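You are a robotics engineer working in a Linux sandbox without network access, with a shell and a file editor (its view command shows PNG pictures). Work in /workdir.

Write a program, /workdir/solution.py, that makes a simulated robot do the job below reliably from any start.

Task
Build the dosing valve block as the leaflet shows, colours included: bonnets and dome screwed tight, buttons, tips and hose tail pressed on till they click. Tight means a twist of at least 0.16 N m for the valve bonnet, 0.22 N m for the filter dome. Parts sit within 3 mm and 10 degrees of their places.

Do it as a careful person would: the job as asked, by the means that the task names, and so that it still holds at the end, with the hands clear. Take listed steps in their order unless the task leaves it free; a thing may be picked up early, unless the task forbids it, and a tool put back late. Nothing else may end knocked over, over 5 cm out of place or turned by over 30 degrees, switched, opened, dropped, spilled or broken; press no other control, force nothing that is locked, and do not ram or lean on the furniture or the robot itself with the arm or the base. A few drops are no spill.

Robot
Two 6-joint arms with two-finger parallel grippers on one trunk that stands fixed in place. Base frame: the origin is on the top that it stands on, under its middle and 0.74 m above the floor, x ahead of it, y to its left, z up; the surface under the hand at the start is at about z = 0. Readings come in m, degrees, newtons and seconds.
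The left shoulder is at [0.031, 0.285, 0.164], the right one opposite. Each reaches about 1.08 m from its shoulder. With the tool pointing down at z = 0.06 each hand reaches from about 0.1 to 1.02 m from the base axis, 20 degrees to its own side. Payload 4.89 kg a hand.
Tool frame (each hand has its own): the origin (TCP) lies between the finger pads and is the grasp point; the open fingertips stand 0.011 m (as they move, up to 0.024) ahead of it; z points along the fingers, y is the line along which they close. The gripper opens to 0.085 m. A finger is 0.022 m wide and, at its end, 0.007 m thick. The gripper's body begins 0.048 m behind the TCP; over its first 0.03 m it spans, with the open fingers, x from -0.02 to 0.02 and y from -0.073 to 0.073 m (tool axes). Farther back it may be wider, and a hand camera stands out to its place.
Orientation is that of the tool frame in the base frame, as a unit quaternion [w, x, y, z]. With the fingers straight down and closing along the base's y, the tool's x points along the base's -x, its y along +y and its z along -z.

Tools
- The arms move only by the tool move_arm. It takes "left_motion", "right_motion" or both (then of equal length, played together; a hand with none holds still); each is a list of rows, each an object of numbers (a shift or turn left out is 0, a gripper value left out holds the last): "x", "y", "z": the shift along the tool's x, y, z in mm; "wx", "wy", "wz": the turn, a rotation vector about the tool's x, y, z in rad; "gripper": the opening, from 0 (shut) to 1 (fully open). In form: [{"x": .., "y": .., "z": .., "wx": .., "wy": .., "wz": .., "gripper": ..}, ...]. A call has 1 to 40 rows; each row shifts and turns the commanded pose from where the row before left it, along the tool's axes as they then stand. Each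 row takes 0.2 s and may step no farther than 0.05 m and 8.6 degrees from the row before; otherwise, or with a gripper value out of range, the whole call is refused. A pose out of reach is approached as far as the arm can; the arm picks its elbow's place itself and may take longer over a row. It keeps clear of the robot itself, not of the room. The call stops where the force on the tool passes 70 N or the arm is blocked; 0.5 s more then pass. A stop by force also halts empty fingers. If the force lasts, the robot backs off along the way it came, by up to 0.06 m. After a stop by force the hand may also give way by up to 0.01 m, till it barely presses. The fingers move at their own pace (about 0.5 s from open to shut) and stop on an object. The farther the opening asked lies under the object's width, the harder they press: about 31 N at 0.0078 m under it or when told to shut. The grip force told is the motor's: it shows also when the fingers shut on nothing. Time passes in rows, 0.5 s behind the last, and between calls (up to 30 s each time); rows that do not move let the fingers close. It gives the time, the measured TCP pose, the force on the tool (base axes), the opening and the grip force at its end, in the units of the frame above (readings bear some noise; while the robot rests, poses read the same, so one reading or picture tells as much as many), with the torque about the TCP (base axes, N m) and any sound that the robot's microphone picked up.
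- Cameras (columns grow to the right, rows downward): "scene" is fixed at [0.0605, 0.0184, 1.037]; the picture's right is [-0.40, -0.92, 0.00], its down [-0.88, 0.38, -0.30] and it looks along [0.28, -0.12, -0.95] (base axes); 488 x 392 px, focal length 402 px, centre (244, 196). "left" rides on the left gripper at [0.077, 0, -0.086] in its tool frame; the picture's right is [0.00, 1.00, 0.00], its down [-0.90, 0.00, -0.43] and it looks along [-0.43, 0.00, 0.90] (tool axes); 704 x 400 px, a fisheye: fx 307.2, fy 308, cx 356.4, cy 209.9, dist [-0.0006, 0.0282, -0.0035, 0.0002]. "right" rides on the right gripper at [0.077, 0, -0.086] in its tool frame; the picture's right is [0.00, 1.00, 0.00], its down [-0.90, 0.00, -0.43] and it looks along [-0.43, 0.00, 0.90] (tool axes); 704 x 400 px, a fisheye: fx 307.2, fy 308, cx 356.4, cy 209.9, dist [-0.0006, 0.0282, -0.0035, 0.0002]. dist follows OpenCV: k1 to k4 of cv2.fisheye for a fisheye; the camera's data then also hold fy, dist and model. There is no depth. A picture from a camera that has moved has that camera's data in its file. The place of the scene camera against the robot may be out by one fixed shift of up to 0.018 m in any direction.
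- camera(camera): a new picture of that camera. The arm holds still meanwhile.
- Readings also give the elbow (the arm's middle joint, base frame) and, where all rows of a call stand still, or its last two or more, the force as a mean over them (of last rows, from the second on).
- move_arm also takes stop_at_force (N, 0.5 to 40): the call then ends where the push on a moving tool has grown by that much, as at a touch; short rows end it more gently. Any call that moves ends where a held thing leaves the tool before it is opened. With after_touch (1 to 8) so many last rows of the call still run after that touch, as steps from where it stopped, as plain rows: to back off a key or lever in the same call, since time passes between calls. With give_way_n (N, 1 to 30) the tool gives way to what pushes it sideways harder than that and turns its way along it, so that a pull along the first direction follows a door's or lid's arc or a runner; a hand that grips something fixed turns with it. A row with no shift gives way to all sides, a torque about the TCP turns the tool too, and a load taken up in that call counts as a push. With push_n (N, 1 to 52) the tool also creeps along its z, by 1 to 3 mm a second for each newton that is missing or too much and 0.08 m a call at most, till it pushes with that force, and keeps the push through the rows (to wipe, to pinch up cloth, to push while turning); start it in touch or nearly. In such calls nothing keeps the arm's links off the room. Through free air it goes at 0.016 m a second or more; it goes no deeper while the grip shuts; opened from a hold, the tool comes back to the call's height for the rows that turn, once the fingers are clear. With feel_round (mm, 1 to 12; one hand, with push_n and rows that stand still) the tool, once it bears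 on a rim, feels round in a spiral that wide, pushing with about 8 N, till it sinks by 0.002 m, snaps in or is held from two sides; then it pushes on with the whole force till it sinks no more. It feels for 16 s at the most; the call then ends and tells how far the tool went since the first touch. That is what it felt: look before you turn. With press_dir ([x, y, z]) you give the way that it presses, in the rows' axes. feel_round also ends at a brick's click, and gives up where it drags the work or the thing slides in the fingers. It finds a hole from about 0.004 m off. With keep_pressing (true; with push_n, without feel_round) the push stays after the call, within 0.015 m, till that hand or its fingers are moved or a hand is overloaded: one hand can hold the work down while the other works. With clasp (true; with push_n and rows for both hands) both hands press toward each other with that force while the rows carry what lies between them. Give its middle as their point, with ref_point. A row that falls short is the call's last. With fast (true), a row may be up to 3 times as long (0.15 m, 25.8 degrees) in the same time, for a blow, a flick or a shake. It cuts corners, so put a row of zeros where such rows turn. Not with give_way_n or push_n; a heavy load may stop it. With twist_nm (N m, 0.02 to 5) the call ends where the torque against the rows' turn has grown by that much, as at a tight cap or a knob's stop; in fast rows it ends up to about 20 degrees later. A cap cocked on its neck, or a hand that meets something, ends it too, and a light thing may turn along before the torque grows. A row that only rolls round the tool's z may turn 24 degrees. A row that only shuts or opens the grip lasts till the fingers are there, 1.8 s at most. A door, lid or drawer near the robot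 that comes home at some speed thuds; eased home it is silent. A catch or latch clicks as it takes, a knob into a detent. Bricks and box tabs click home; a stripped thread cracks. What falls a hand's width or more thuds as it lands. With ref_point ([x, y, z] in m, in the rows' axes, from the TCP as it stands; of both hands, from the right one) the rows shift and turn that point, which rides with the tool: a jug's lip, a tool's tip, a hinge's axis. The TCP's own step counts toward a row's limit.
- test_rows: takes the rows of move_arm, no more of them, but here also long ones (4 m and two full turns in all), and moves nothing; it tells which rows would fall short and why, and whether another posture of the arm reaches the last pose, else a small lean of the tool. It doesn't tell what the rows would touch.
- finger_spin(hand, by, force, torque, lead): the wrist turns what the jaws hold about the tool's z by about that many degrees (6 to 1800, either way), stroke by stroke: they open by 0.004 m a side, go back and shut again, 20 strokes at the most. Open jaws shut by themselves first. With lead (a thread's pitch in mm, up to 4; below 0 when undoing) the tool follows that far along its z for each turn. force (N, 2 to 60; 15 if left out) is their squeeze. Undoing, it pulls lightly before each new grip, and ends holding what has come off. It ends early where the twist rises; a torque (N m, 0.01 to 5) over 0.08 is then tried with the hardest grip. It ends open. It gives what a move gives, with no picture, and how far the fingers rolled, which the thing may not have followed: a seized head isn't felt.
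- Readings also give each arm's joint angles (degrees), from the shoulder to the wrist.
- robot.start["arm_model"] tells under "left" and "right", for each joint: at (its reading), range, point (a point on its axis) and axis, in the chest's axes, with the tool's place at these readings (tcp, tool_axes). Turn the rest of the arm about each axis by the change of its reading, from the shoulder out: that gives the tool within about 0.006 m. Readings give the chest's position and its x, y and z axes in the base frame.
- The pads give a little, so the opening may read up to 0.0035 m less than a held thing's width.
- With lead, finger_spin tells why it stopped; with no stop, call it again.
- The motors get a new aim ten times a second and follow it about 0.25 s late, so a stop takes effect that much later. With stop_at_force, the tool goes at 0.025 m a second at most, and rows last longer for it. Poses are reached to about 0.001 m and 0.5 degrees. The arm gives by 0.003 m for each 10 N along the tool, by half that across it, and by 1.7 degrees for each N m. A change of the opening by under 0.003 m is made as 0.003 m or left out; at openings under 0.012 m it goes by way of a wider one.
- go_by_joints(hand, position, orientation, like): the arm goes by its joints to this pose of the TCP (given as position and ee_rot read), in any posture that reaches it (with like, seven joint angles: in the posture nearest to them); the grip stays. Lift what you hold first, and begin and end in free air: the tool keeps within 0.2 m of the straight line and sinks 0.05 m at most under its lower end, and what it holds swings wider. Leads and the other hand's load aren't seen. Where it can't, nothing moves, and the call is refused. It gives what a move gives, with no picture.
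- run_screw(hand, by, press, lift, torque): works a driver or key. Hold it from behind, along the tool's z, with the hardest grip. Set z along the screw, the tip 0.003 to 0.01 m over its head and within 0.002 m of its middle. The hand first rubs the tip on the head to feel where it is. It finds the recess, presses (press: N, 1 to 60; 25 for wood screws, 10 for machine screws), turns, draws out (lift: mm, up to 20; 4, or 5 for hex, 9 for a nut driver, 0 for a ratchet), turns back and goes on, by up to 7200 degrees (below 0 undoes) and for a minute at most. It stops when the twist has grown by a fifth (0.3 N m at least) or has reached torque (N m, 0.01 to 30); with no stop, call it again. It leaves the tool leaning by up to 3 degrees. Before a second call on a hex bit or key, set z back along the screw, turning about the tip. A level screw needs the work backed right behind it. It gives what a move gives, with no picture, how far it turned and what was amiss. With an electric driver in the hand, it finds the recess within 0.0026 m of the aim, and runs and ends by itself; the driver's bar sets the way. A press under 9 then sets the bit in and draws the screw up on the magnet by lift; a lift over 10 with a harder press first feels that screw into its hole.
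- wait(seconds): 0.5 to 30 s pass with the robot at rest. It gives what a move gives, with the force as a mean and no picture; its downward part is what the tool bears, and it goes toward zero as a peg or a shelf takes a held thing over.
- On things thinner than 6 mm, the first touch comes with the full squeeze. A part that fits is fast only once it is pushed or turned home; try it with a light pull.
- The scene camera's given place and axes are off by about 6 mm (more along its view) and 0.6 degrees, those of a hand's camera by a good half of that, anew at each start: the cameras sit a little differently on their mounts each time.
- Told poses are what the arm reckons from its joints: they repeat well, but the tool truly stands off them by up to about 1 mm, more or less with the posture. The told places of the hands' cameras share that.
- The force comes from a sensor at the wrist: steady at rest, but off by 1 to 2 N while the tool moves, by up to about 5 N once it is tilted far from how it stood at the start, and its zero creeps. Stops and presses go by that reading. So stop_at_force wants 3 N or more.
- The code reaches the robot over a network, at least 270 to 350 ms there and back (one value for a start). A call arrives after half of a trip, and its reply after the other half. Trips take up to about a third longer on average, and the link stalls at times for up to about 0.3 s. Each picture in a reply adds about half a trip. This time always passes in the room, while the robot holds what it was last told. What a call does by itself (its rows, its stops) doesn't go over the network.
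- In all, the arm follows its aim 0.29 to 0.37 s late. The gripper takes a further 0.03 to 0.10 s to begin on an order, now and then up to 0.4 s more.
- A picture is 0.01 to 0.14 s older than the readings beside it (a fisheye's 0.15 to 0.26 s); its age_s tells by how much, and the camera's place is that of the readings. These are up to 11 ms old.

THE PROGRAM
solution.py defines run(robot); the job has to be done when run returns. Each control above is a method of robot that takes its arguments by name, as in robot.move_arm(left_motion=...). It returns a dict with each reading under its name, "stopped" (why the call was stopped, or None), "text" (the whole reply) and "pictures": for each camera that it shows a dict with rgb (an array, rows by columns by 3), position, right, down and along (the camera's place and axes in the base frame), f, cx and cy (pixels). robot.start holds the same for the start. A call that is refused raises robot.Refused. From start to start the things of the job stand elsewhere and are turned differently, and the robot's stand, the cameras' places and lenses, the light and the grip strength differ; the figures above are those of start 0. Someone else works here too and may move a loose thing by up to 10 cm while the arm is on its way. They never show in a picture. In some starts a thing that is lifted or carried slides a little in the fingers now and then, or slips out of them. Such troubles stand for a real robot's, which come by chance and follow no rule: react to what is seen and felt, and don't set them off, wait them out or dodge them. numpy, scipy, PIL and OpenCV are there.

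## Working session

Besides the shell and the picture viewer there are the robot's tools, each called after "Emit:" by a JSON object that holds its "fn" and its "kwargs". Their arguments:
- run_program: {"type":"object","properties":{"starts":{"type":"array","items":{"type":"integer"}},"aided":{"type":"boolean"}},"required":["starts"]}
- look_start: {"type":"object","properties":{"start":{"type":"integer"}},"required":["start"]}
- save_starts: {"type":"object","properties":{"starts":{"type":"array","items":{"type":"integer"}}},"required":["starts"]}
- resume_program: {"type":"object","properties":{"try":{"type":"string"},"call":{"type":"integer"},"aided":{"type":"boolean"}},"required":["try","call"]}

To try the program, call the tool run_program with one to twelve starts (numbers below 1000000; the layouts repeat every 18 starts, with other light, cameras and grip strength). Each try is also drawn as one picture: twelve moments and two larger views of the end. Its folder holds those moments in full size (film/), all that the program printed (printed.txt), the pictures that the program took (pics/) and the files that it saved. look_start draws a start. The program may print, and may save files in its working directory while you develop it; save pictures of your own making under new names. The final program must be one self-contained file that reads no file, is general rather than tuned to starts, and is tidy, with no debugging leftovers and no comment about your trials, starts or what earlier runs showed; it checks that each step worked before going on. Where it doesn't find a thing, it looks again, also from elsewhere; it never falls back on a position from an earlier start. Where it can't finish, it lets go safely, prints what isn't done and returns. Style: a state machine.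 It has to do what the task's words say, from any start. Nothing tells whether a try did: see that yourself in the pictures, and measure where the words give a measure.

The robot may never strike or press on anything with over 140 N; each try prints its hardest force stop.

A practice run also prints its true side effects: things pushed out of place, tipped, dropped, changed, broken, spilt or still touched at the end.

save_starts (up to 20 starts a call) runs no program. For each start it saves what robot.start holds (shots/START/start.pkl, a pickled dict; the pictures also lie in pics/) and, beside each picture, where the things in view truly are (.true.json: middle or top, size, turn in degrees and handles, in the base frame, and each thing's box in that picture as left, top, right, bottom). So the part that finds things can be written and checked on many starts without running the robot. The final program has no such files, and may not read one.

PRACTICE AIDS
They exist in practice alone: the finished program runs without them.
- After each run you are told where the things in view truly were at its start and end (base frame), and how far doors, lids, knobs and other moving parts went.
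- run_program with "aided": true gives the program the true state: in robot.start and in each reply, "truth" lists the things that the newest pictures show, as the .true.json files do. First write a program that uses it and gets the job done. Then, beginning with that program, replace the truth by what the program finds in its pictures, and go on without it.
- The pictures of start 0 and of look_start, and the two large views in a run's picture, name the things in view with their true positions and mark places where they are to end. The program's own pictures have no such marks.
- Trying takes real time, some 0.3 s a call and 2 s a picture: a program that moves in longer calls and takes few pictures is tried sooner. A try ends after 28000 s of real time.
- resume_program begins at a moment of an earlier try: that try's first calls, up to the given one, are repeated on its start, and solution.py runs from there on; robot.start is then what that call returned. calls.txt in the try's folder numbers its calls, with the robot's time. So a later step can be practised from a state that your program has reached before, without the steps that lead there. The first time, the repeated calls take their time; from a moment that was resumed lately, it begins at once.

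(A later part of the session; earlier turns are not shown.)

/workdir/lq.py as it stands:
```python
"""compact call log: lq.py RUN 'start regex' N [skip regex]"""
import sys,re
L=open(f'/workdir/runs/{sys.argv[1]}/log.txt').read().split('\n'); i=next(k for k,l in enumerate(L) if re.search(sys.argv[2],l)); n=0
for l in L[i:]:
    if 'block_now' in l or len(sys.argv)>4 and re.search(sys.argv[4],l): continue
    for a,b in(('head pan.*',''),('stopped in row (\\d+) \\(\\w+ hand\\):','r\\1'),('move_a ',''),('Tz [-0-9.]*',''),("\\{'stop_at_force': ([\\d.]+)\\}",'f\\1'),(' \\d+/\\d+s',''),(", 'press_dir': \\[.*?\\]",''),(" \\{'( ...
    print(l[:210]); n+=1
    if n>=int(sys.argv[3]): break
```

Emit:
{"fn": "run_program", "kwargs": {"starts": [67,61,65,59,58,68,54,60,55,57,66,85], "aided": true}}

```text
start 67: the program ran to its end; ended at 1664 s after 660 calls; force stops 0; side effects: none; picture: runs/025_start67/film.png
truly, at the start (base frame, m): valve seat middle [0.255, 0.115, 0.016], turned -90.0 degrees; blue valve stem middle [0.442, -0.076, 0.045], turned 150.0 degrees; valve spring middle [0.436, 0.197, 0.019], turned 61.0 degrees; white nozzle middle [0.31, 0.092, 0.027], turned 144.0 degrees; valve seat middle [0.278, -0.336, 0.016], turned -155.0 degrees; red valve stem middle [0.415, -0.305, 0.045], turned -90.0 degrees; valve spring middle [0.415, -0.375, 0.019], turned -90.0 degrees; black nozzle middle [0.335, -0.305, 0.027], turned -90.0 degrees; inlet filter middle [0.268, -0.083, 0.03], turned 158.0 degrees; bowl gasket middle [0.205, -0.165, 0.019], turned -90.0 degrees; valve bonnet middle [0.34, 0.178, 0.029], turned 35.0 degrees; blue valve button middle [0.225, 0.205, 0.017], turned -90.0 degrees; valve bonnet middle [0.315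, -0.395, 0.035], turned -90.0 degrees; red valve button middle [0.225, -0.395, 0.017], turned -90.0 degrees; filter dome middle [0.385, 0.255, 0.037], turned -90.0 degrees; hose tail middle [0.205, -0.035, 0.032], turned -90.0 degrees
truly, at the end (base frame, m): blue valve stem middle [0.375, -0.095, 0.079], turned 150.0 degrees; white nozzle middle [0.323, -0.095, 0.044], turned 144.0 degrees; black nozzle middle [0.323, -0.185, 0.044], turned -90.0 degrees; inlet filter middle [0.375, -0.005, 0.074], turned 158.0 degrees; bowl gasket middle [0.374, -0.005, 0.045], turned -15.0 degrees; valve bonnet middle [0.375, -0.185, 0.071], turned 147.0 degrees; blue valve button middle [0.375, -0.095, 0.114], turned -90.0 degrees; yellow metering tip middle [0.323, -0.095, 0.066], turned -90.0 degrees; valve bonnet middle [0.374, -0.095, 0.071], turned -82.0 degrees; red valve button middle [0.374, -0.185, 0.114], turned -91.0 degrees; purple metering tip middle [0.122, -0.334, 0.007], turned -104.0 degrees; filter dome middle [0.374, -0.005, 0.076], turned -100.0 degrees; hose tail middle [0.322, -0.005, 0.054], turned -89.0 degrees; orange team shirt middle [0.354, -0.657, 0.05], its own corners (two of the hem, then the upper outer ends) [[0.436, -0.678, 0.002], [0.402, -0.662, 0.001], [0.452, -0.565, 0.011], [0.42, -0.613, 0.001]], the middle of its top edge [0.337, -0.672, 0.1], 12% lying open; table football ball middle [0.335, 0.355, 0.022], turned 90.0 degrees
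Not done: purple tip (right)
done 17 t1664 cpu246 17:plan 17:shove 17:plan 17:shove 17:plan 17:shove 17:plan 17:shove 17:plan 17:shove 17:plan 17:shove 17:plan 17:shove

start 61: the program ran to its end; ended at 1335 s after 534 calls; force stops 0; side effects: none; picture: runs/025_start61/film.png
truly, at the start (base frame, m): valve seat middle [0.255, 0.115, 0.016], turned -90.0 degrees; blue valve stem middle [0.444, -0.094, 0.045], turned -158.0 degrees; valve spring middle [0.427, 0.132, 0.019], turned -105.0 degrees; white nozzle middle [0.311, 0.147, 0.027], turned 21.0 degrees; valve seat middle [0.276, -0.277, 0.016], turned -179.0 degrees; red valve stem middle [0.415, -0.305, 0.045], turned -90.0 degrees; valve spring middle [0.415, -0.375, 0.019], turned -90.0 degrees; black nozzle middle [0.335, -0.305, 0.027], turned -90.0 degrees; inlet filter middle [0.151, -0.163, 0.03], turned 172.0 degrees; bowl gasket middle [0.205, -0.165, 0.019], turned -90.0 degrees; valve bonnet middle [0.498, 0.149, 0.019], turned -64.0 degrees; blue valve button middle [0.225, 0.205, 0.017], turned -90.0 degrees; yellow metering tip middle [0.205, 0.045, 0.026], turned -90.0 degrees; valve bonnet middle [0.315, -0.395, 0.035], turned -90.0 degrees; red valve button middle [0.225, -0.395, 0.017], turned -90.0 degrees; purple metering tip middle [0.131, -0.119, 0.007], turned -158.0 degrees
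truly, at the end (base frame, m): blue valve stem middle [0.374, -0.096, 0.079], turned -158.0 degrees; white nozzle middle [0.323, -0.095, 0.044], turned 21.0 degrees; black nozzle middle [0.323, -0.185, 0.044], turned -91.0 degrees; inlet filter middle [0.375, -0.005, 0.074], turned 171.0 degrees; bowl gasket middle [0.375, -0.004, 0.045], turned -14.0 degrees; valve bonnet middle [0.374, -0.185, 0.071], turned -10.0 degrees; blue valve button middle [0.374, -0.096, 0.114], turned -90.0 degrees; yellow metering tip middle [0.323, -0.095, 0.066], turned -90.0 degrees; valve bonnet middle [0.374, -0.095, 0.071], turned -82.0 degrees; red valve button middle [0.374, -0.185, 0.114], turned -90.0 degrees; purple metering tip middle [0.323, -0.185, 0.066], turned 98.0 degrees; filter dome middle [0.375, -0.005, 0.076], turned -102.0 degrees; hose tail middle [0.323, -0.005, 0.054], turned -91.0 degrees; orange team shirt middle [0.354, -0.657, 0.05], its own corners (two of the hem, then the upper outer ends) [[0.436, -0.678, 0.002], [0.402, -0.662, 0.001], [0.452, -0.565, 0.011], [0.42, -0.613, 0.001]], the middle of its top edge [0.337, -0.672, 0.1], 12% lying open; table football ball middle [0.335, 0.355, 0.022], turned 90.0 degrees
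done 18 t1334 cpu58 8:check 17:plan 17:shove

start 65: the program ran to its end; ended at 1399 s after 554 calls; force stops 0; side effects: none; picture: runs/025_start65/film.png
truly, at the start (base frame, m): valve seat middle [0.305, 0.115, 0.016], turned -90.0 degrees; blue valve stem middle [0.415, 0.084, 0.045], turned -55.0 degrees; valve spring middle [0.489, 0.135, 0.019], turned 37.0 degrees; white nozzle middle [0.542, 0.199, 0.018], turned -31.0 degrees; valve seat middle [0.276, -0.342, 0.016], turned -36.0 degrees; red valve stem middle [0.465, -0.305, 0.045], turned -90.0 degrees; valve spring middle [0.465, -0.375, 0.019], turned -90.0 degrees; black nozzle middle [0.385, -0.305, 0.027], turned -90.0 degrees; inlet filter middle [0.173, -0.166, 0.01], turned 91.0 degrees; bowl gasket middle [0.255, -0.165, 0.019], turned -90.0 degrees; valve bonnet middle [0.381, 0.147, 0.029], turned 1.0 degrees; blue valve button middle [0.275, 0.205, 0.017], turned -90.0 degrees; yellow metering tip middle [0.255, 0.045, 0.026], turned -90.0 degrees; valve bonnet middle [0.365, -0.395, 0.035], turned -90.0 degrees; red valve button middle [0.275, -0.395, 0.017], turned -90.0 degrees; purple metering tip middle [0.185, -0.22, 0.008], turned 166.0 degrees
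truly, at the end (base frame, m): blue valve stem middle [0.424, -0.095, 0.079], turned -56.0 degrees; white nozzle middle [0.373, -0.095, 0.044], turned -30.0 degrees; black nozzle middle [0.372, -0.185, 0.044], turned -92.0 degrees; inlet filter middle [0.424, -0.006, 0.074], turned 126.0 degrees; bowl gasket middle [0.425, -0.006, 0.045], turned -16.0 degrees; valve bonnet middle [0.424, -0.185, 0.071], turned 119.0 degrees; blue valve button middle [0.424, -0.095, 0.114], turned -90.0 degrees; yellow metering tip middle [0.373, -0.095, 0.066], turned -90.0 degrees; valve bonnet middle [0.424, -0.095, 0.071], turned -83.0 degrees; red valve button middle [0.423, -0.185, 0.114], turned -90.0 degrees; purple metering tip middle [0.372, -0.185, 0.066], turned -118.0 degrees; filter dome middle [0.424, -0.005, 0.076], turned -99.0 degrees; hose tail middle [0.372, -0.005, 0.054], turned -90.0 degrees; orange team shirt middle [0.404, -0.657, 0.05], its own corners (two of the hem, then the upper outer ends) [[0.486, -0.678, 0.002], [0.452, -0.662, 0.001], [0.502, -0.565, 0.011], [0.47, -0.613, 0.001]], the middle of its top edge [0.387, -0.672, 0.1], 12% lying open; table football ball middle [0.385, 0.355, 0.022], turned 90.0 degrees
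done 18 t1399 cpu65 8:check 17:plan 17:shove

start 59: the program ran to its end; ended at 1138 s after 494 calls; force stops 0; side effects: none; picture: runs/025_start59/film.png
truly, at the start (base frame, m): valve seat middle [0.305, 0.115, 0.016], turned -90.0 degrees; blue valve stem middle [0.491, -0.075, 0.045], turned 40.0 degrees; valve spring middle [0.497, 0.083, 0.019], turned -153.0 degrees; white nozzle middle [0.419, 0.206, 0.027], turned 165.0 degrees; valve seat middle [0.196, -0.22, 0.016], turned 63.0 degrees; red valve stem middle [0.465, -0.305, 0.045], turned -90.0 degrees; valve spring middle [0.465, -0.375, 0.019], turned -90.0 degrees; black nozzle middle [0.385, -0.305, 0.027], turned -90.0 degrees; inlet filter middle [0.321, -0.235, 0.03], turned -167.0 degrees; bowl gasket middle [0.255, -0.165, 0.019], turned -90.0 degrees; valve bonnet middle [0.553, 0.174, 0.02], turned -123.0 degrees; blue valve button middle [0.275, 0.205, 0.017], turned -90.0 degrees; yellow metering tip middle [0.255, 0.045, 0.026], turned -90.0 degrees; valve bonnet middle [0.365, -0.395, 0.035], turned -90.0 degrees; red valve button middle [0.275, -0.395, 0.017], turned -90.0 degrees; purple metering tip middle [0.179, -0.138, 0.007], turned 138.0 degrees
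truly, at the end (base frame, m): valve seat middle [0.437, -0.095, 0.06], turned -96.0 degrees; blue valve stem middle [0.437, -0.095, 0.079], turned 77.0 degrees; valve spring middle [0.421, -0.183, 0.083], turned 132.0 degrees; white nozzle middle [0.419, 0.206, 0.027], turned 165.0 degrees; valve seat middle [0.422, -0.184, 0.06], turned 46.0 degrees; red valve stem middle [0.422, -0.183, 0.079], turned -158.0 degrees; valve spring middle [0.437, -0.095, 0.083], turned 1.0 degrees; black nozzle middle [0.385, -0.305, 0.027], turned -90.0 degrees; inlet filter middle [0.451, -0.007, 0.074], turned 167.0 degrees; bowl gasket middle [0.451, -0.007, 0.046], turned -24.0 degrees; valve bonnet middle [0.553, 0.174, 0.02], turned -123.0 degrees; blue valve button middle [0.275, 0.205, 0.017], turned -90.0 degrees; yellow metering tip middle [0.255, 0.045, 0.026], turned -90.0 degrees; valve bonnet middle [0.365, -0.395, 0.035], turned -90.0 degrees; red valve button middle [0.275, -0.395, 0.017], turned -90.0 degrees; purple metering tip middle [0.179, -0.138, 0.007], turned 138.0 degrees
Not done: dome (left), bonnet (middle), bonnet (right), blue button (middle), red button (right), white nozzle (middle), black nozzle (right), hose tail (left), yellow tip (middle), purple tip (right)
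done 8 t1138 cpu150 2:check 2:check 8:check 8:check 8:insert 8:lost 8:search 8:search 8:inspect 8:search 8:inspect 8:search 8:plan 8:shove

start 58: the program ran to its end; ended at 1430 s after 560 calls; force stops 0; side effects: none; picture: runs/025_start58/film.png
truly, at the start (base frame, m): valve seat middle [0.305, 0.215, 0.016], turned -90.0 degrees; blue valve stem middle [0.355, 0.226, 0.045], turned 158.0 degrees; valve spring middle [0.463, 0.27, 0.019], turned -105.0 degrees; white nozzle middle [0.426, 0.229, 0.027], turned 38.0 degrees; valve seat middle [0.135, -0.209, 0.007], turned 128.0 degrees; red valve stem middle [0.465, -0.205, 0.045], turned -90.0 degrees; valve spring middle [0.465, -0.275, 0.019], turned -90.0 degrees; black nozzle middle [0.385, -0.205, 0.027], turned -90.0 degrees; inlet filter middle [0.168, -0.042, 0.021], turned 160.0 degrees; bowl gasket middle [0.255, -0.065, 0.019], turned -90.0 degrees; valve bonnet middle [0.553, 0.309, 0.02], turned 13.0 degrees; blue valve button middle [0.275, 0.305, 0.017], turned -90.0 degrees; yellow metering tip middle [0.255, 0.145, 0.026], turned -90.0 degrees; valve bonnet middle [0.365, -0.295, 0.035], turned -90.0 degrees; red valve button middle [0.275, -0.295, 0.017], turned -90.0 degrees; purple metering tip middle [0.223, -0.208, 0.016], turned -118.0 degrees
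truly, at the end (base frame, m): blue valve stem middle [0.425, 0.005, 0.079], turned 158.0 degrees; white nozzle middle [0.373, 0.005, 0.044], turned -20.0 degrees; black nozzle middle [0.372, -0.085, 0.044], turned -89.0 degrees; inlet filter middle [0.425, 0.096, 0.074], turned 145.0 degrees; bowl gasket middle [0.424, 0.095, 0.045], turned -15.0 degrees; valve bonnet middle [0.424, -0.085, 0.071], turned -42.0 degrees; blue valve button middle [0.425, 0.005, 0.114], turned -90.0 degrees; yellow metering tip middle [0.373, 0.005, 0.066], turned -90.0 degrees; valve bonnet middle [0.424, 0.005, 0.071], turned -83.0 degrees; red valve button middle [0.424, -0.085, 0.114], turned -90.0 degrees; purple metering tip middle [0.372, -0.085, 0.066], turned 135.0 degrees; filter dome middle [0.424, 0.095, 0.076], turned -96.0 degrees; hose tail middle [0.372, 0.095, 0.054], turned -90.0 degrees; orange team shirt middle [0.404, -0.557, 0.05], its own corners (two of the hem, then the upper outer ends) [[0.486, -0.578, 0.002], [0.452, -0.562, 0.001], [0.502, -0.465, 0.011], [0.47, -0.513, 0.001]], the middle of its top edge [0.387, -0.572, 0.1], 12% lying open; table football ball middle [0.385, 0.455, 0.022], turned 90.0 degrees
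done 18 t1430 cpu64 7:lost 7:search 13:approach 13:inspect 13:search

start 68: the program ran to its end; ended at 819 s after 401 calls; force stops 0; side effects: none; picture: runs/025_start68/film.png
truly, at the start (base frame, m): valve seat middle [0.305, 0.115, 0.016], turned -90.0 degrees; blue valve stem middle [0.529, 0.151, 0.036], turned 79.0 degrees; valve spring middle [0.368, 0.126, 0.019], turned -114.0 degrees; white nozzle middle [0.537, 0.193, 0.018], turned -99.0 degrees; valve seat middle [0.25, -0.103, 0.016], turned 55.0 degrees; red valve stem middle [0.465, -0.305, 0.045], turned -90.0 degrees; valve spring middle [0.465, -0.375, 0.019], turned -90.0 degrees; black nozzle middle [0.385, -0.305, 0.027], turned -90.0 degrees; inlet filter middle [0.152, -0.201, 0.021], turned 78.0 degrees; bowl gasket middle [0.255, -0.165, 0.019], turned -90.0 degrees; valve bonnet middle [0.428, 0.106, 0.028], turned -37.0 degrees; blue valve button middle [0.275, 0.205, 0.017], turned -90.0 degrees; yellow metering tip middle [0.255, 0.045, 0.026], turned -90.0 degrees; valve bonnet middle [0.365, -0.395, 0.035], turned -90.0 degrees; red valve button middle [0.275, -0.395, 0.017], turned -90.0 degrees; purple metering tip middle [0.183, -0.267, 0.007], turned -65.0 degrees
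truly, at the end (base frame, m): valve seat middle [0.425, -0.095, 0.06], turned -90.0 degrees; blue valve stem middle [0.424, -0.095, 0.079], turned 79.0 degrees; valve spring middle [0.424, -0.095, 0.083], turned -83.0 degrees; white nozzle middle [0.537, 0.193, 0.018], turned -99.0 degrees; valve seat middle [0.425, -0.185, 0.06], turned 55.0 degrees; red valve stem middle [0.425, -0.185, 0.079], turned -90.0 degrees; valve spring middle [0.425, -0.185, 0.083], turned -90.0 degrees; black nozzle middle [0.385, -0.305, 0.027], turned -90.0 degrees; inlet filter middle [0.425, -0.005, 0.074], turned 78.0 degrees; bowl gasket middle [0.424, -0.004, 0.045], turned -14.0 degrees; valve bonnet middle [0.428, 0.105, 0.028], turned -37.0 degrees; blue valve button middle [0.275, 0.205, 0.017], turned -90.0 degrees; yellow metering tip middle [0.255, 0.045, 0.026], turned -90.0 degrees; valve bonnet middle [0.365, -0.395, 0.035], turned -90.0 degrees; red valve button middle [0.275, -0.395, 0.017], turned -90.0 degrees; purple metering tip middle [0.183, -0.267, 0.007], turned -65.0 degrees
Not done: dome (left), bonnet (middle), bonnet (right), blue button (middle), red button (right), white nozzle (middle), black nozzle (right), hose tail (left), yellow tip (middle), purple tip (right)
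done 8 t819 cpu40 6:approach 8:approach 8:approach 8:approach 8:approach 8:approach 8:approach 8:approach 8:approach 8:approach 8:approach 8:approach 8:approach 8:approach

start 54: the program ran to its end; ended at 1246 s after 483 calls; force stops 0; side effects: none; picture: runs/025_start54/film.png
truly, at the start (base frame, m): valve seat middle [0.305, 0.115, 0.016], turned -90.0 degrees; blue valve stem middle [0.431, 0.095, 0.045], turned -94.0 degrees; valve spring middle [0.494, -0.081, 0.019], turned 122.0 degrees; white nozzle middle [0.4, 0.136, 0.027], turned 38.0 degrees; valve seat middle [0.146, -0.242, 0.007], turned 100.0 degrees; red valve stem middle [0.465, -0.305, 0.045], turned -90.0 degrees; valve spring middle [0.465, -0.375, 0.019], turned -90.0 degrees; black nozzle middle [0.385, -0.305, 0.027], turned -90.0 degrees; inlet filter middle [0.175, -0.181, 0.021], turned -30.0 degrees; bowl gasket middle [0.255, -0.165, 0.019], turned -90.0 degrees; valve bonnet middle [0.358, 0.195, 0.029], turned 26.0 degrees; blue valve button middle [0.275, 0.205, 0.017], turned -90.0 degrees; yellow metering tip middle [0.255, 0.045, 0.026], turned -90.0 degrees; valve bonnet middle [0.365, -0.395, 0.035], turned -90.0 degrees; red valve button middle [0.275, -0.395, 0.017], turned -90.0 degrees; purple metering tip middle [0.291, -0.231, 0.016], turned 75.0 degrees
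truly, at the end (base frame, m): blue valve stem middle [0.424, -0.095, 0.079], turned -98.0 degrees; white nozzle middle [0.373, -0.095, 0.044], turned 38.0 degrees; black nozzle middle [0.373, -0.185, 0.044], turned -89.0 degrees; inlet filter middle [0.425, -0.005, 0.074], turned -30.0 degrees; bowl gasket middle [0.424, -0.004, 0.045], turned -15.0 degrees; valve bonnet middle [0.425, -0.185, 0.071], turned 142.0 degrees; blue valve button middle [0.424, -0.095, 0.114], turned -90.0 degrees; yellow metering tip middle [0.373, -0.095, 0.066], turned -89.0 degrees; valve bonnet middle [0.425, -0.095, 0.071], turned -82.0 degrees; red valve button middle [0.424, -0.185, 0.114], turned -90.0 degrees; purple metering tip middle [0.373, -0.185, 0.066], turned 156.0 degrees; filter dome middle [0.424, -0.005, 0.076], turned -99.0 degrees; hose tail middle [0.372, -0.005, 0.054], turned -90.0 degrees; orange team shirt middle [0.404, -0.657, 0.05], its own corners (two of the hem, then the upper outer ends) [[0.486, -0.678, 0.002], [0.452, -0.662, 0.001], [0.502, -0.565, 0.011], [0.47, -0.613, 0.001]], the middle of its top edge [0.387, -0.672, 0.1], 12% lying open; table football ball middle [0.385, 0.355, 0.022], turned 90.0 degrees
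done 18 t1245 cpu37 8:check

start 60: the program ran to its end; ended at 1298 s after 589 calls; force stops 0; side effects: none; picture: runs/025_start60/film.png
truly, at the start (base frame, m): valve seat middle [0.305, 0.115, 0.016], turned -90.0 degrees; blue valve stem middle [0.425, 0.205, 0.045], turned -175.0 degrees; valve spring middle [0.355, 0.148, 0.019], turned 92.0 degrees; white nozzle middle [0.487, 0.145, 0.027], turned -90.0 degrees; valve seat middle [0.188, -0.317, 0.012], turned -170.0 degrees; red valve stem middle [0.465, -0.305, 0.045], turned -90.0 degrees; valve spring middle [0.465, -0.375, 0.019], turned -90.0 degrees; black nozzle middle [0.385, -0.305, 0.027], turned -90.0 degrees; inlet filter middle [0.319, -0.264, 0.03], turned -73.0 degrees; bowl gasket middle [0.255, -0.165, 0.019], turned -90.0 degrees; valve bonnet middle [0.442, 0.097, 0.029], turned -51.0 degrees; blue valve button middle [0.275, 0.205, 0.017], turned -90.0 degrees; yellow metering tip middle [0.255, 0.045, 0.026], turned -90.0 degrees; valve bonnet middle [0.365, -0.395, 0.035], turned -90.0 degrees; red valve button middle [0.275, -0.395, 0.017], turned -90.0 degrees; purple metering tip middle [0.169, -0.264, 0.007], turned 21.0 degrees
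truly, at the end (base frame, m): valve seat middle [0.425, -0.095, 0.06], turned -90.0 degrees; blue valve stem middle [0.424, -0.095, 0.079], turned -175.0 degrees; valve spring middle [0.424, -0.095, 0.083], turned 93.0 degrees; white nozzle middle [0.581, 0.159, 0.011], turned -150.0 degrees; valve seat middle [0.424, -0.185, 0.06], turned 138.0 degrees; red valve stem middle [0.424, -0.185, 0.079], turned -90.0 degrees; valve spring middle [0.424, -0.184, 0.083], turned -90.0 degrees; black nozzle middle [0.385, -0.305, 0.027], turned -90.0 degrees; inlet filter middle [0.424, -0.005, 0.074], turned -73.0 degrees; bowl gasket middle [0.424, -0.004, 0.045], turned -165.0 degrees; valve bonnet middle [0.445, 0.098, 0.028], turned 31.0 degrees; blue valve button middle [0.275, 0.205, 0.017], turned -90.0 degrees; yellow metering tip middle [0.255, 0.045, 0.026], turned -90.0 degrees; valve bonnet middle [0.365, -0.395, 0.035], turned -90.0 degrees; red valve button middle [0.275, -0.395, 0.017], turned -90.0 degrees; purple metering tip middle [0.169, -0.264, 0.007], turned 21.0 degrees
Not done: dome (left), bonnet (middle), bonnet (right), blue button (middle), red button (right), white nozzle (middle), black nozzle (right), hose tail (left), yellow tip (middle), purple tip (right)
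done 8 t1298 cpu209 7:inspect 7:search 7:inspect 7:search 7:inspect 7:search 7:inspect 7:search 7:inspect 7:search 7:search 8:approach 8:check 8:check

start 55: the program ran to its end; ended at 1388 s after 514 calls; force stops 0; side effects: none; picture: runs/025_start55/film.png
truly, at the start (base frame, m): valve seat middle [0.305, 0.165, 0.016], turned -90.0 degrees; blue valve stem middle [0.413, 0.22, 0.045], turned -86.0 degrees; valve spring middle [0.494, 0.199, 0.019], turned 16.0 degrees; white nozzle middle [0.35, 0.186, 0.027], turned -46.0 degrees; valve seat middle [0.216, -0.06, 0.016], turned -148.0 degrees; red valve stem middle [0.465, -0.255, 0.045], turned -90.0 degrees; valve spring middle [0.465, -0.325, 0.019], turned -90.0 degrees; black nozzle middle [0.385, -0.255, 0.027], turned -90.0 degrees; inlet filter middle [0.323, -0.298, 0.03], turned 126.0 degrees; bowl gasket middle [0.255, -0.115, 0.019], turned -90.0 degrees; valve bonnet middle [0.365, 0.255, 0.035], turned -90.0 degrees; blue valve button middle [0.275, 0.255, 0.017], turned -90.0 degrees; yellow metering tip middle [0.255, 0.095, 0.026], turned -90.0 degrees; valve bonnet middle [0.365, -0.345, 0.035], turned -90.0 degrees; red valve button middle [0.275, -0.345, 0.017], turned -90.0 degrees; purple metering tip middle [0.218, -0.16, 0.016], turned 176.0 degrees
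truly, at the end (base frame, m): white nozzle middle [0.373, -0.045, 0.044], turned -45.0 degrees; black nozzle middle [0.372, -0.135, 0.044], turned -115.0 degrees; inlet filter middle [0.425, 0.044, 0.074], turned 127.0 degrees; bowl gasket middle [0.424, 0.045, 0.045], turned -17.0 degrees; valve bonnet middle [0.424, -0.135, 0.071], turned -79.0 degrees; blue valve button middle [0.425, -0.046, 0.114], turned -90.0 degrees; yellow metering tip middle [0.373, -0.045, 0.066], turned -90.0 degrees; valve bonnet middle [0.424, -0.045, 0.071], turned -82.0 degrees; red valve button middle [0.424, -0.135, 0.114], turned -90.0 degrees; purple metering tip middle [0.372, -0.135, 0.066], turned 135.0 degrees; filter dome middle [0.424, 0.045, 0.076], turned -97.0 degrees; hose tail middle [0.372, 0.045, 0.054], turned -90.0 degrees; orange team shirt middle [0.404, -0.607, 0.05], its own corners (two of the hem, then the upper outer ends) [[0.486, -0.628, 0.002], [0.452, -0.612, 0.001], [0.502, -0.515, 0.011], [0.47, -0.563, 0.001]], the middle of its top edge [0.387, -0.622, 0.1], 12% lying open; table football ball middle [0.385, 0.405, 0.022], turned 90.0 degrees
done 18 t1388 cpu40 17:insert 17:insert

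start 57: the program ran to its end; ended at 1263 s after 515 calls; force stops 0; side effects: none; picture: runs/025_start57/film.png
truly, at the start (base frame, m): valve seat middle [0.305, 0.115, 0.016], turned -90.0 degrees; blue valve stem middle [0.493, -0.114, 0.045], turned -111.0 degrees; valve spring middle [0.429, 0.11, 0.019], turned -20.0 degrees; white nozzle middle [0.385, 0.115, 0.027], turned -90.0 degrees; valve seat middle [0.207, -0.18, 0.016], turned -14.0 degrees; red valve stem middle [0.465, -0.305, 0.045], turned -90.0 degrees; valve spring middle [0.465, -0.375, 0.019], turned -90.0 degrees; black nozzle middle [0.385, -0.305, 0.027], turned -90.0 degrees; inlet filter middle [0.219, -0.273, 0.03], turned 98.0 degrees; bowl gasket middle [0.255, -0.165, 0.019], turned -90.0 degrees; valve bonnet middle [0.398, 0.166, 0.029], turned -66.0 degrees; blue valve button middle [0.275, 0.205, 0.017], turned -90.0 degrees; yellow metering tip middle [0.255, 0.045, 0.026], turned -90.0 degrees; valve bonnet middle [0.365, -0.395, 0.035], turned -90.0 degrees; red valve button middle [0.275, -0.395, 0.017], turned -90.0 degrees; purple metering tip middle [0.206, -0.124, 0.016], turned 177.0 degrees
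truly, at the end (base frame, m): blue valve stem middle [0.425, -0.095, 0.079], turned -111.0 degrees; white nozzle middle [0.373, -0.095, 0.044], turned -113.0 degrees; black nozzle middle [0.373, -0.184, 0.044], turned -87.0 degrees; inlet filter middle [0.425, -0.005, 0.074], turned 128.0 degrees; bowl gasket middle [0.425, -0.006, 0.045], turned -15.0 degrees; valve bonnet middle [0.425, -0.185, 0.071], turned -98.0 degrees; blue valve button middle [0.425, -0.095, 0.114], turned -90.0 degrees; yellow metering tip middle [0.373, -0.095, 0.066], turned -90.0 degrees; valve bonnet middle [0.425, -0.095, 0.071], turned -83.0 degrees; red valve button middle [0.425, -0.185, 0.114], turned -90.0 degrees; purple metering tip middle [0.373, -0.184, 0.066], turned 159.0 degrees; filter dome middle [0.425, -0.005, 0.076], turned -99.0 degrees; hose tail middle [0.373, -0.005, 0.054], turned -90.0 degrees; orange team shirt middle [0.404, -0.657, 0.05], its own corners (two of the hem, then the upper outer ends) [[0.486, -0.678, 0.002], [0.452, -0.662, 0.001], [0.502, -0.565, 0.011], [0.47, -0.613, 0.001]], the middle of its top edge [0.387, -0.672, 0.1], 12% lying open; table football ball middle [0.385, 0.355, 0.022], turned 90.0 degrees
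done 18 t1263 cpu45 2:pick 2:inspect 2:search 8:check

start 66: the program ran to its end; ended at 1475 s after 584 calls; force stops 0; side effects: none; picture: runs/025_start66/film.png
truly, at the start (base frame, m): valve seat middle [0.305, 0.115, 0.016], turned -90.0 degrees; blue valve stem middle [0.534, 0.135, 0.036], turned 159.0 degrees; valve spring middle [0.477, 0.132, 0.019], turned 64.0 degrees; white nozzle middle [0.361, 0.115, 0.027], turned 139.0 degrees; valve seat middle [0.199, -0.315, 0.016], turned 96.0 degrees; red valve stem middle [0.465, -0.305, 0.045], turned -90.0 degrees; valve spring middle [0.465, -0.375, 0.019], turned -90.0 degrees; black nozzle middle [0.385, -0.305, 0.027], turned -90.0 degrees; inlet filter middle [0.33, -0.275, 0.03], turned -58.0 degrees; bowl gasket middle [0.255, -0.165, 0.019], turned -90.0 degrees; valve bonnet middle [0.539, 0.199, 0.02], turned 50.0 degrees; blue valve button middle [0.275, 0.205, 0.017], turned -90.0 degrees; yellow metering tip middle [0.255, 0.045, 0.026], turned -90.0 degrees; valve bonnet middle [0.365, -0.395, 0.035], turned -90.0 degrees; red valve button middle [0.275, -0.395, 0.017], turned -90.0 degrees; purple metering tip middle [0.21, -0.281, 0.016], turned 167.0 degrees
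truly, at the end (base frame, m): blue valve stem middle [0.425, -0.096, 0.079], turned 159.0 degrees; white nozzle middle [0.372, -0.096, 0.044], turned 140.0 degrees; black nozzle middle [0.373, -0.185, 0.044], turned -84.0 degrees; inlet filter middle [0.425, -0.005, 0.074], turned -58.0 degrees; bowl gasket middle [0.424, -0.006, 0.045], turned -165.0 degrees; valve bonnet middle [0.424, -0.185, 0.071], turned -137.0 degrees; blue valve button middle [0.425, -0.096, 0.114], turned -90.0 degrees; yellow metering tip middle [0.372, -0.096, 0.066], turned -90.0 degrees; valve bonnet middle [0.424, -0.095, 0.071], turned -82.0 degrees; red valve button middle [0.424, -0.185, 0.114], turned -90.0 degrees; purple metering tip middle [0.373, -0.185, 0.066], turned -171.0 degrees; filter dome middle [0.424, -0.005, 0.076], turned -100.0 degrees; hose tail middle [0.372, -0.005, 0.054], turned -90.0 degrees; orange team shirt middle [0.404, -0.657, 0.05], its own corners (two of the hem, then the upper outer ends) [[0.486, -0.678, 0.002], [0.452, -0.662, 0.001], [0.502, -0.565, 0.011], [0.47, -0.613, 0.001]], the middle of its top edge [0.387, -0.672, 0.1], 12% lying open; table football ball middle [0.385, 0.355, 0.022], turned 90.0 degrees
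done 18 t1475 cpu62 6:inspect 7:search 7:inspect 7:search 7:approach 7:inspect 7:search 7:search 7:inspect 7:search 7:search

start 85: the program ran to its end; ended at 1110 s after 409 calls; force stops 0; side effects: none; picture: runs/025_start85/film.png
truly, at the start (base frame, m): valve seat middle [0.255, 0.115, 0.016], turned -90.0 degrees; blue valve stem middle [0.442, -0.076, 0.045], turned 150.0 degrees; valve spring middle [0.436, 0.197, 0.019], turned 61.0 degrees; white nozzle middle [0.31, 0.092, 0.027], turned 144.0 degrees; valve seat middle [0.278, -0.336, 0.016], turned -155.0 degrees; red valve stem middle [0.415, -0.305, 0.045], turned -90.0 degrees; valve spring middle [0.415, -0.375, 0.019], turned -90.0 degrees; black nozzle middle [0.335, -0.305, 0.027], turned -90.0 degrees; inlet filter middle [0.268, -0.083, 0.03], turned 158.0 degrees; bowl gasket middle [0.205, -0.165, 0.019], turned -90.0 degrees; valve bonnet middle [0.34, 0.178, 0.029], turned 35.0 degrees; blue valve button middle [0.225, 0.205, 0.017], turned -90.0 degrees; yellow metering tip middle [0.205, 0.045, 0.026], turned -90.0 degrees; valve bonnet middle [0.315, -0.395, 0.035], turned -90.0 degrees; red valve button middle [0.225, -0.395, 0.017], turned -90.0 degrees; purple metering tip middle [0.128, -0.317, 0.007], turned -166.0 degrees
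truly, at the end (base frame, m): valve seat middle [0.375, -0.185, 0.06], turned -90.0 degrees; blue valve stem middle [0.375, -0.095, 0.079], turned 150.0 degrees; valve spring middle [0.359, 0.236, 0.016], turned 21.0 degrees; white nozzle middle [0.31, 0.092, 0.027], turned 144.0 degrees; valve seat middle [0.375, -0.095, 0.06], turned -155.0 degrees; red valve stem middle [0.375, -0.185, 0.079], turned -90.0 degrees; valve spring middle [0.376, -0.095, 0.083], turned -90.0 degrees; black nozzle middle [0.335, -0.305, 0.027], turned -90.0 degrees; inlet filter middle [0.376, -0.005, 0.074], turned 158.0 degrees; bowl gasket middle [0.375, -0.005, 0.046], turned 0.0 degrees; valve bonnet middle [0.355, 0.159, 0.029], turned -53.0 degrees; blue valve button middle [0.225, 0.205, 0.017], turned -90.0 degrees; yellow metering tip middle [0.205, 0.045, 0.026], turned -90.0 degrees; valve bonnet middle [0.315, -0.395, 0.035], turned -90.0 degrees; red valve button middle [0.225, -0.395, 0.017], turned -90.0 degrees; purple metering tip middle [0.128, -0.317, 0.007], turned -166.0 degrees
Not done: spring (right), dome (left), bonnet (middle), bonnet (right), blue button (middle), red button (right), white nozzle (middle), black nozzle (right), hose tail (left), yellow tip (middle), purple tip (right)
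done 7 t1110 cpu353 0:pick 7:inspect 7:search 7:inspect 7:search 7:inspect 7:search 7:approach 7:inspect 7:search 7:search 7:plan 7:shove 7:plan
```

```bash
cd /workdir && export OMP_NUM_THREADS=1 OPENBLAS_NUM_THREADS=1 && python lq.py 025_start68 '== choose dome' 30 ; echo ------; python lq.py 025_start59 '== choose dome' 60 'pic '
```

```text
== choose dome (left) 
== inspect dome (left) 
#211 r [479.3 -499.8 359.9] F [-0.3 0.6 0.4] g 85.3/0 
#213 l [431.3 260.4 95.9] F [-0.6 1. -0.6] g 85.3/0 
#214 pic 48 8 inspect
#216 l [431.4 250. 96.5] F [0.1 0.7 -0.2] g 85.3/0 
#217 pic 49 8 inspect
 examine black dome [435.5 255. 37.1] l0.0 h-179 s1.16 snug 0.49 n2 
== plan dome (left) 
 left [435.5 255. 62.6] h0 t0.0 open 51 > [425.3 -5.3 109.3] h0 t0.0 
== approach dome (left) 
#219 l [434.5 254.5 107.1] F [-0.8 0.1 0.2] g 50.4/0 
#221 pic 50 8 approach
 follow black dome [435.2 254.6 37.1] l0.0 h-163 s0.00 d[-0.3 -0.3 -0. ] snug 0.48 
== inspect dome (left)
#223 l [432.3 260.3 95.6] F [0.2 0.6 -0.2] g 85.3/0 
#224 pic 51 8 inspect
#226 l [432.3 249.8 96.1] F [-0.3 1. 0.2] g 85.3/0 
#227 pic 52 8 inspect
 examine black dome [435.3 254.8 36.9] l0.0 h-133 s1.12 snug 0.46 n2 
== plan dome (left)
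 left [435.3 254.8 62.4] h-15 t0.0 open 51 > [425.3 -5.3 109.3] h0 t0.0 
== approach dome (left)
#229 l [434.8 254.7 106.9] F [-1. 0.6 -0.4] g 50.4/0 
#231 pic 53 8 approach
 follow black dome [435.1 254.8 36.9] l0.0 h-154 s0.00 d[-0.2 -0. -0. ] snug 0.49 
== inspect dome (left)
#233 l [432.3 260. 96.2] F [-0.1 1. 0.5] g 85.3/0 
#234 pic 54 8 inspect
#236 l [431.9 249.4 96.1] F [-0.5 0.7 -0.4] g 85.3/0 
------
== choose dome (left) 
== plan dome (left) 
 left [435.3 254.3 62.5] h0 t0.0 open 51 > [425.5 -5.8 109.5] h0 t0.0 
== approach dome (left) 
#242 l [433.6 254.5 107.7] F [-0.6 0.7 -0.1] g 50.4/0 
 follow black dome [435.7 254.5 37. ] l0.0 h151 s1.35 d[0.5 0.2 -0. ] snug 0.61 
== pick dome (left) 
#245 l [434.9 254.6 62.8] F [-1.1 -0.2 -0.9] g 50.4/0 f4.5 
#246 l [435. 254.4 63. ] F [-1. -0.2 0.2] g 38.8/35 
#247 l [434.6 254.5 106.8] F [-0.7 0.3 -0.2] g 38.8/35 
== carry dome (left) 
#249 l [426. -4.9 171.1] F [-1. 0.3 -0.8] g 38.8/36 
== aim dome (left) 
 in_hand dome d[-0.2 0.1 0. ] turn[0.1 -0.2 0. ] s0.80 snug 0.54 
== insert dome (left) 
#251 l [424.5 -5.7 154. ] F [-0.6 -0.3 -0.1] g 38.8/36 f4.5 
#252 l [425. -5.4 106.3] F [-0.3 0.2 0. ] g 38.8/36 f4.5 r21 TOUCH 
== screw dome (left)
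#253 l [424.7 -6.2 106.4] F [-0.4 0.7 -0.2] g 48.6/0 
#254 l [424.7 -6.1 106.4] F [-0.4 0.5 -0.1] g 48.6/0 f4.5 
#255 l [425. -5.1 106.2] F [0.4 4.3 -0.2] g 38.8/36 
#256 l [425. -5.1 106.2] F [1.7 5.3 6.6] g 38.8/36 {'push_n': 8} 
#257 finger l [424.7 -5. 101.9] F [-0.7 0.1 -0.3] g 58.1/0 {'by': 1500, 'force': 25, 'torque': 0.3, 'lead': 1.5} the twist at the wrist rose to the torque asked for fingers rolled: 1037.0 | strokes: 8
#258 l [424.7 -5. 101.9] F [-0.6 0.2 -0.4] g 46.9/0 
#259 l [424.4 -5. 151.5] F [-0.5 0.1 -0.1] g 46.9/0 
== check dome (left)
#261 l [406.1 -5.1 133.1] F [1.3 1.1 -0.9] g 84.7/0 
 in_place dome (left) [-0. 0.3 6.4] lean 0.4 s0.53 snug 0.36 
== check dome (left)
#264 l [405.9 -6.1 132.3] F [1.5 1.5 -0.8] g 84.7/0 
#267 l [407.4 4.2 132.5] F [1.1 -0.3 -1.7] g 84.7/0 
#270 l [408. -15.5 131.9] F [1.3 1.1 -1. ] g 84.7/0 
 in_place dome (left) [-0.1 0.3 6.5] lean 0.7 s0.53 snug 0.33 
== plan dome (left)
 left [425.5 -5.7 108.5] h0 t0.0 open 51 > [425.5 -6. 109.5] h0 t-0.2 
== approach dome (left)
#273 l [425.4 -5.7 153.6] F [-0.4 0. -0.9] g 50.8/0 
 follow black dome [426.8 -5.2 83.1] l0.7 h-74 s1.02 d[1.3 0.4 0. ] snug 0.32 
== pick dome (left)
#276 l [425.8 -4.8 108.3] F [-0.9 1.3 0.2] g 50.8/0 f4.5 
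#277 l [425.6 -5. 108.7] F [0. -0.9 0.1] g 38.5/35 
#278 finger l [423.8 -4.9 112.4] F [-0.9 0.8 -0.1] g 57.0/0 {'by': -1800, 'force': 25, 'torque': 0.6, 'lead': -1.5} fingers rolled: -840.0 | strokes: 6
#279 l [423.4 -4.8 112.7] F [-2.3 1.3 0.7] g 38.5/36 
#280 l [423.1 -5. 155.4] F [-0.6 -2.6 -18.3] g 39.2/36 
== carry dome (left)
#282 l [426.9 -4.3 173.9] F [2.2 5.2 -14.2] g 39.2/36 
== aim dome (left)
 in_hand dome d[0.2 0. -0. ] turn[0.1 -0.1 -0. ] s0.00 snug 0.22 
== insert dome (left)
#284 l [424.7 -6.3 168.7] F [0.2 0.9 -16.7] g 39.2/36 f4.5 r3 TOUCH 
#285 l [424.1 -5.4 167.9] F [0.6 1.5 -16. ] g 39.2/36 f8 r4 TOUCH 
#286 l [430. 6.7 146.2] F [-1.4 -0.1 -16.1] g 39.2/36 {'push_n': 9, 'feel_round': 3} r8 it sank and bears again, or is held from two sides the left tool went since the first touch: [0.0056, 0.0124, -0.0218]
#287 l [424.2 -4.5 169. ] F [-0.5 0.5 -17.8] g 38.8/36 
== put_aside dome (left)
== carry dome (left)
#289 l [423.4 -4.2 191.2] F [-1.1 0.3 -0.1] g 0.0/29 r4 the held thing left the tool 
== lost dome (left)
#290 l [423.7 -4.3 211.5] F [-0.1 0.7 -0.4] g 0.0/29 
== search dome (left)
#292 l [424. -10.6 186.8] F [-0.5 0.6 0.7] g 85.1/0 
```

```bash
cd /workdir && export OMP_NUM_THREADS=1 OPENBLAS_NUM_THREADS=1 && python lq.py 025_start60 '== choose dome' 75 'pic |^#\d+ [lr] .* g 8[45]' | cut -c1-170; grep -h "finger_s\|finger " runs/0{12,15,25}_*/log.txt | grep -v "'by': -" | sed -E "s/.*'torque': ([0-9.]+).*\} (.*) fingers rolled: ([0-9.-]+).*/\1 \3 \2/" | sort -k1,1 -k2,2n | awk '{printf "%s:%s%s ", $1,$2,(index($0,"asked")?"":"!")}'
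```

```text
== choose dome (left) 
== plan dome (left) 
 left [434.9 254.3 59.3] h0 t0.0 open 51 > [425.1 -5.1 109.1] h0 t0.6 
== approach dome (left) 
#422 r [478.5 -500.1 360.7] F [-0.3 -0.5 -0.5] g 85.1/0 
#424 l [434.6 255. 104. ] F [0.3 0. 0.7] g 50.4/0 
 follow black dome [434.2 254.8 33.8] l0.6 h-164 s0.00 d[-0.7 0.5 -0. ] snug 0.53 
== inspect dome (left)
#428 l [432. 260.4 92.4] F [1. 0.4 -0.2] g 85.1/0 
#431 l [431.6 249.7 92.3] F [0.4 0.3 0.3] g 85.1/0 
 examine black dome [434.6 254.9 36.6] l0.0 h128 s1.30 snug 0.54 n2 
== plan dome (left)
 left [434.6 254.9 62.1] h-15 t0.0 open 51 > [425. -5.1 109.1] h0 t0.0 
== approach dome (left)
#434 l [434.7 255.2 107.1] F [0.3 0.2 0.6] g 50.4/0 
 follow black dome [434.8 254.8 36.6] l0.0 h155 s0.00 d[0.2 -0.1 -0. ] snug 0.56 
== pick dome (left)
#437 l [435.1 254.9 62.1] F [0.3 0.1 0.4] g 50.4/0 f4.5 
#438 l [435.1 254.9 62.2] F [0.5 0.1 0.8] g 38.3/37 
#439 l [434.3 255. 107.2] F [0.3 -0.1 -0.4] g 38.3/37 
== carry dome (left)
#441 l [425.3 -4.3 170.5] F [0.1 0. 0.1] g 38.3/38 
== aim dome (left)
 in_hand dome d[-0.2 0. 0. ] turn[-0. -0.4 -0. ] s1.24 snug 0.47 
== insert dome (left)
#443 l [425.5 -5.3 152.6] F [0.6 -0.4 0. ] g 38.3/38 f4.5 
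#444 l [425.1 -4.5 105.7] F [0.4 -0.3 1.3] g 38.3/38 f4.5 r21 TOUCH 
== screw dome (left)
#445 l [425.1 -4.5 105.6] F [0.1 0. 1.1] g 49.1/0 
#446 l [425.2 -5.5 105.8] F [0.2 -0.3 0.9] g 49.1/0 f4.5 
#447 l [425.5 -4.7 105.8] F [-0.5 3.8 1.1] g 38.3/37 
#448 l [425.5 -4.7 105.8] F [0.2 3.9 8.1] g 38.3/38 {'push_n': 8} 
#449 finger l [423.6 -4.6 102.4] F [0.2 0.1 0.8] g 57.2/0 {'by': 1500, 'force': 25, 'torque': 0.3, 'lead': 1.5} the twist at the wrist rose to the torque asked for finger
#450 l [423.5 -4.6 102.4] F [-0.1 -0.2 1. ] g 47.2/0 
#451 l [423.3 -4.4 152.4] F [-0.4 -0.2 0.2] g 47.2/0 
== check dome (left)
#453 l [405.3 -5. 132. ] F [-0.2 0. -0.1] g 85.1/0 
 in_place dome (left) [0. 0.3 7.3] lean 0.5 s0.43 snug 0.28 
== check dome (left)
#456 l [405.2 -4.9 131.9] F [0. 0.1 -0.1] g 85.1/0 
#459 l [408.2 3.8 133. ] F [0. -0.3 -0.2] g 85.1/0 
#462 l [408.6 -15.4 131.9] F [-0.1 -0.2 0.1] g 85.1/0 
 in_place dome (left) [-0.1 0. 8.3] lean 0.5 s0.34 snug 0.31 
== plan dome (left)
 left [425. -5.6 109.9] h0 t0.0 open 51 > [424.9 -5.6 109.1] h0 t-0.5 
== approach dome (left)
#465 l [424.8 -5.1 155.5] F [-0.1 -0.5 0.3] g 51.1/0 
 follow black dome [424.8 -5.3 84.4] l0.5 h-15 s0.00 d[-0.1 0.3 0. ] snug 0.27 
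== inspect dome (left)
#469 l [422.3 -0.2 143.7] F [0.1 0. 0.1] g 85.1/0 
#472 l [422. -11. 142.7] F [0.1 0.2 0.7] g 85.1/0 
 examine black dome [425.1 -0.2 70.6] l0.0 h-151 s0.68 snug 0.32 n2 
== choose dome (left)
== search dome (left)
#475 l [450. 330.8 210.4] F [0.1 0.1 0.5] g 0.0/30 
#478 l [379.8 330.3 200.3] F [0. -0.8 0.6] g 0.0/30 
#481 l [290. 330.6 190.4] F [0.3 -1.1 1.5] g 0.0/30 
#484 l [289.7 110.6 190.2] F [0. -0.6 1.4] g 0.0/31 
#487 l [379.8 110.5 200.3] F [-0.3 -0.3 0.7] g 0.0/31 
#490 l [450.6 109.9 209.9] F [-0.1 0.1 0. ] g 0.0/31 
#493 l [479.2 501.3 360. ] F [-0.1 -0.3 0.5] g 0.0/30 
#495 r [450.2 -330.2 210. ] F [-0.7 -0.4 -0.3] g 0.0/28 
#498 r [380.4 -329.8 199.2] F [-0.4 -0.5 -0.6] g 0.0/29 
#501 r [289.8 -329.9 190. ] F [-0.4 -0.7 -0.7] g 0.0/28 
#504 r [289.5 -110.3 189.7] F [-0.4 -1. -1.2] g 0.0/28 
#507 r [380.4 -109.6 200.1] F [-0.6 -0.5 -0.3] g 0.0/29 
#510 r [449.7 -110.3 210.1] F [-0.7 -0.5 -1. ] g 0.0/28 
 survey 
 blue button [274.5 204.2 16.9] l0.0 h36 s1.35
 red button [274.6 -395.4 17.5] l0.0 h22 s1.32
 yellow tip [254.7 44.4 25.3] l0.0 h-156 s1.25
 white bonnet [364.8 -395.4 34.9] l0.0 h44 s1.25
 black nozzle [384.7 -305.4 26.1] l0.0 h158 s1.00
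 white bonnet [445.2 97.9 28.7] l91.1 h-59 s0.95
 brass hose tail [254.6 -35.1 32.8] l0.0 h17 s0.69
0.22:18.0 0.22:29.0 0.22:29.0 0.22:29.0 0.22:29.0 0.22:29.0 0.22:29.0 0.22:30.0 0.22:37.0 0.22:37.0 0.22:37.0 0.22:38.0 0.22:38.0 0.22:38.0 0.22:38.0 0.22:38.0 0.22:38.0 0.22:38.0 0.22:38.0 0.22:38.0 0.22:38.0 0.22:38.0 0.22:39.0 0.22:39.0 0.22:39.0 0.22:39.0 0.22:39.0 0.22:39.0 0.22:40.0 0.22:1010.0! 0.22:1010.0! 0.22:1020.0! 0.22:1020.0! 0.22:1020.0! 0.22:1020.0! 0.22:1020.0! 0.22:1020.0! 0.22:1020.0! 0.22:1020.0! 0.22:1020.0! 0.22:1020.0! 0.22:1020.0! 0.22:1020.0! 0.22:1020.0! 0.22:1020.0! 0.22:1030.0! 0.22:1030.0! 0.22:1030.0! 0.22:1030.0! 0.22:1030.0! 0.22:1030.0! 0.22:1030.0! 0.22:1030.0! 0.22:1030.0! 0.22:1030.0! 0.22:1030.0! 0.22:1030.0! 0.22:1031.0 0.22:1033.0 0.22:1033.0 0.22:1034.0 0.22:1035.0 0.22:1036.0 0.22:1040.0! 0.22:1042.0 0.22:1042.0 0.22:1042.0 0.22:1042.0 0.22:1043.0 0.22:1043.0 0.22:1043.0 0.22:1045.0 0.22:1045.0 0.22:1045.0 0.22:1046.0 0.22:1046.0 0.22:1046.0 0.22:1046.0 0.22:1046.0 0.22:1047.0 0.22:1047.0 0.22:1047.0 0.22:1047.0 0.22:1048.0 0.22:1048.0 0.22:1049.0 0.22:1052.0 0.3:0.0 0.3:0.0 0.3:0.0 0.3:0.0 0.3:0.0 0.3:0.0 0.3:7.0 0.3:7.0 0.3:1032.0 0.3:1032.0 0.3:1032.0 0.3:1032.0 0.3:1033.0 0.3:1033.0 0.3:1033.0 0.3:1033.0 0.3:1034.0 0.3:1034.0 0.3:1034.0 0.3:1034.0 0.3:1035.0 0.3:1035.0 0.3:1036.0 0.3:1036.0 0.3:1036.0 0.3:1036.0 0.3:1036.0 0.3:1037.0 0.3:1037.0 0.3:1037.0 0.3:1037.0 0.3:1038.0 0.3:1080.0! 0.3:1080.0! 0.3:1080.0! 0.3:1080.0! 0.3:1080.0! 0.3:1080.0! 0.3:1080.0! 0.3:1080.0! 
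```

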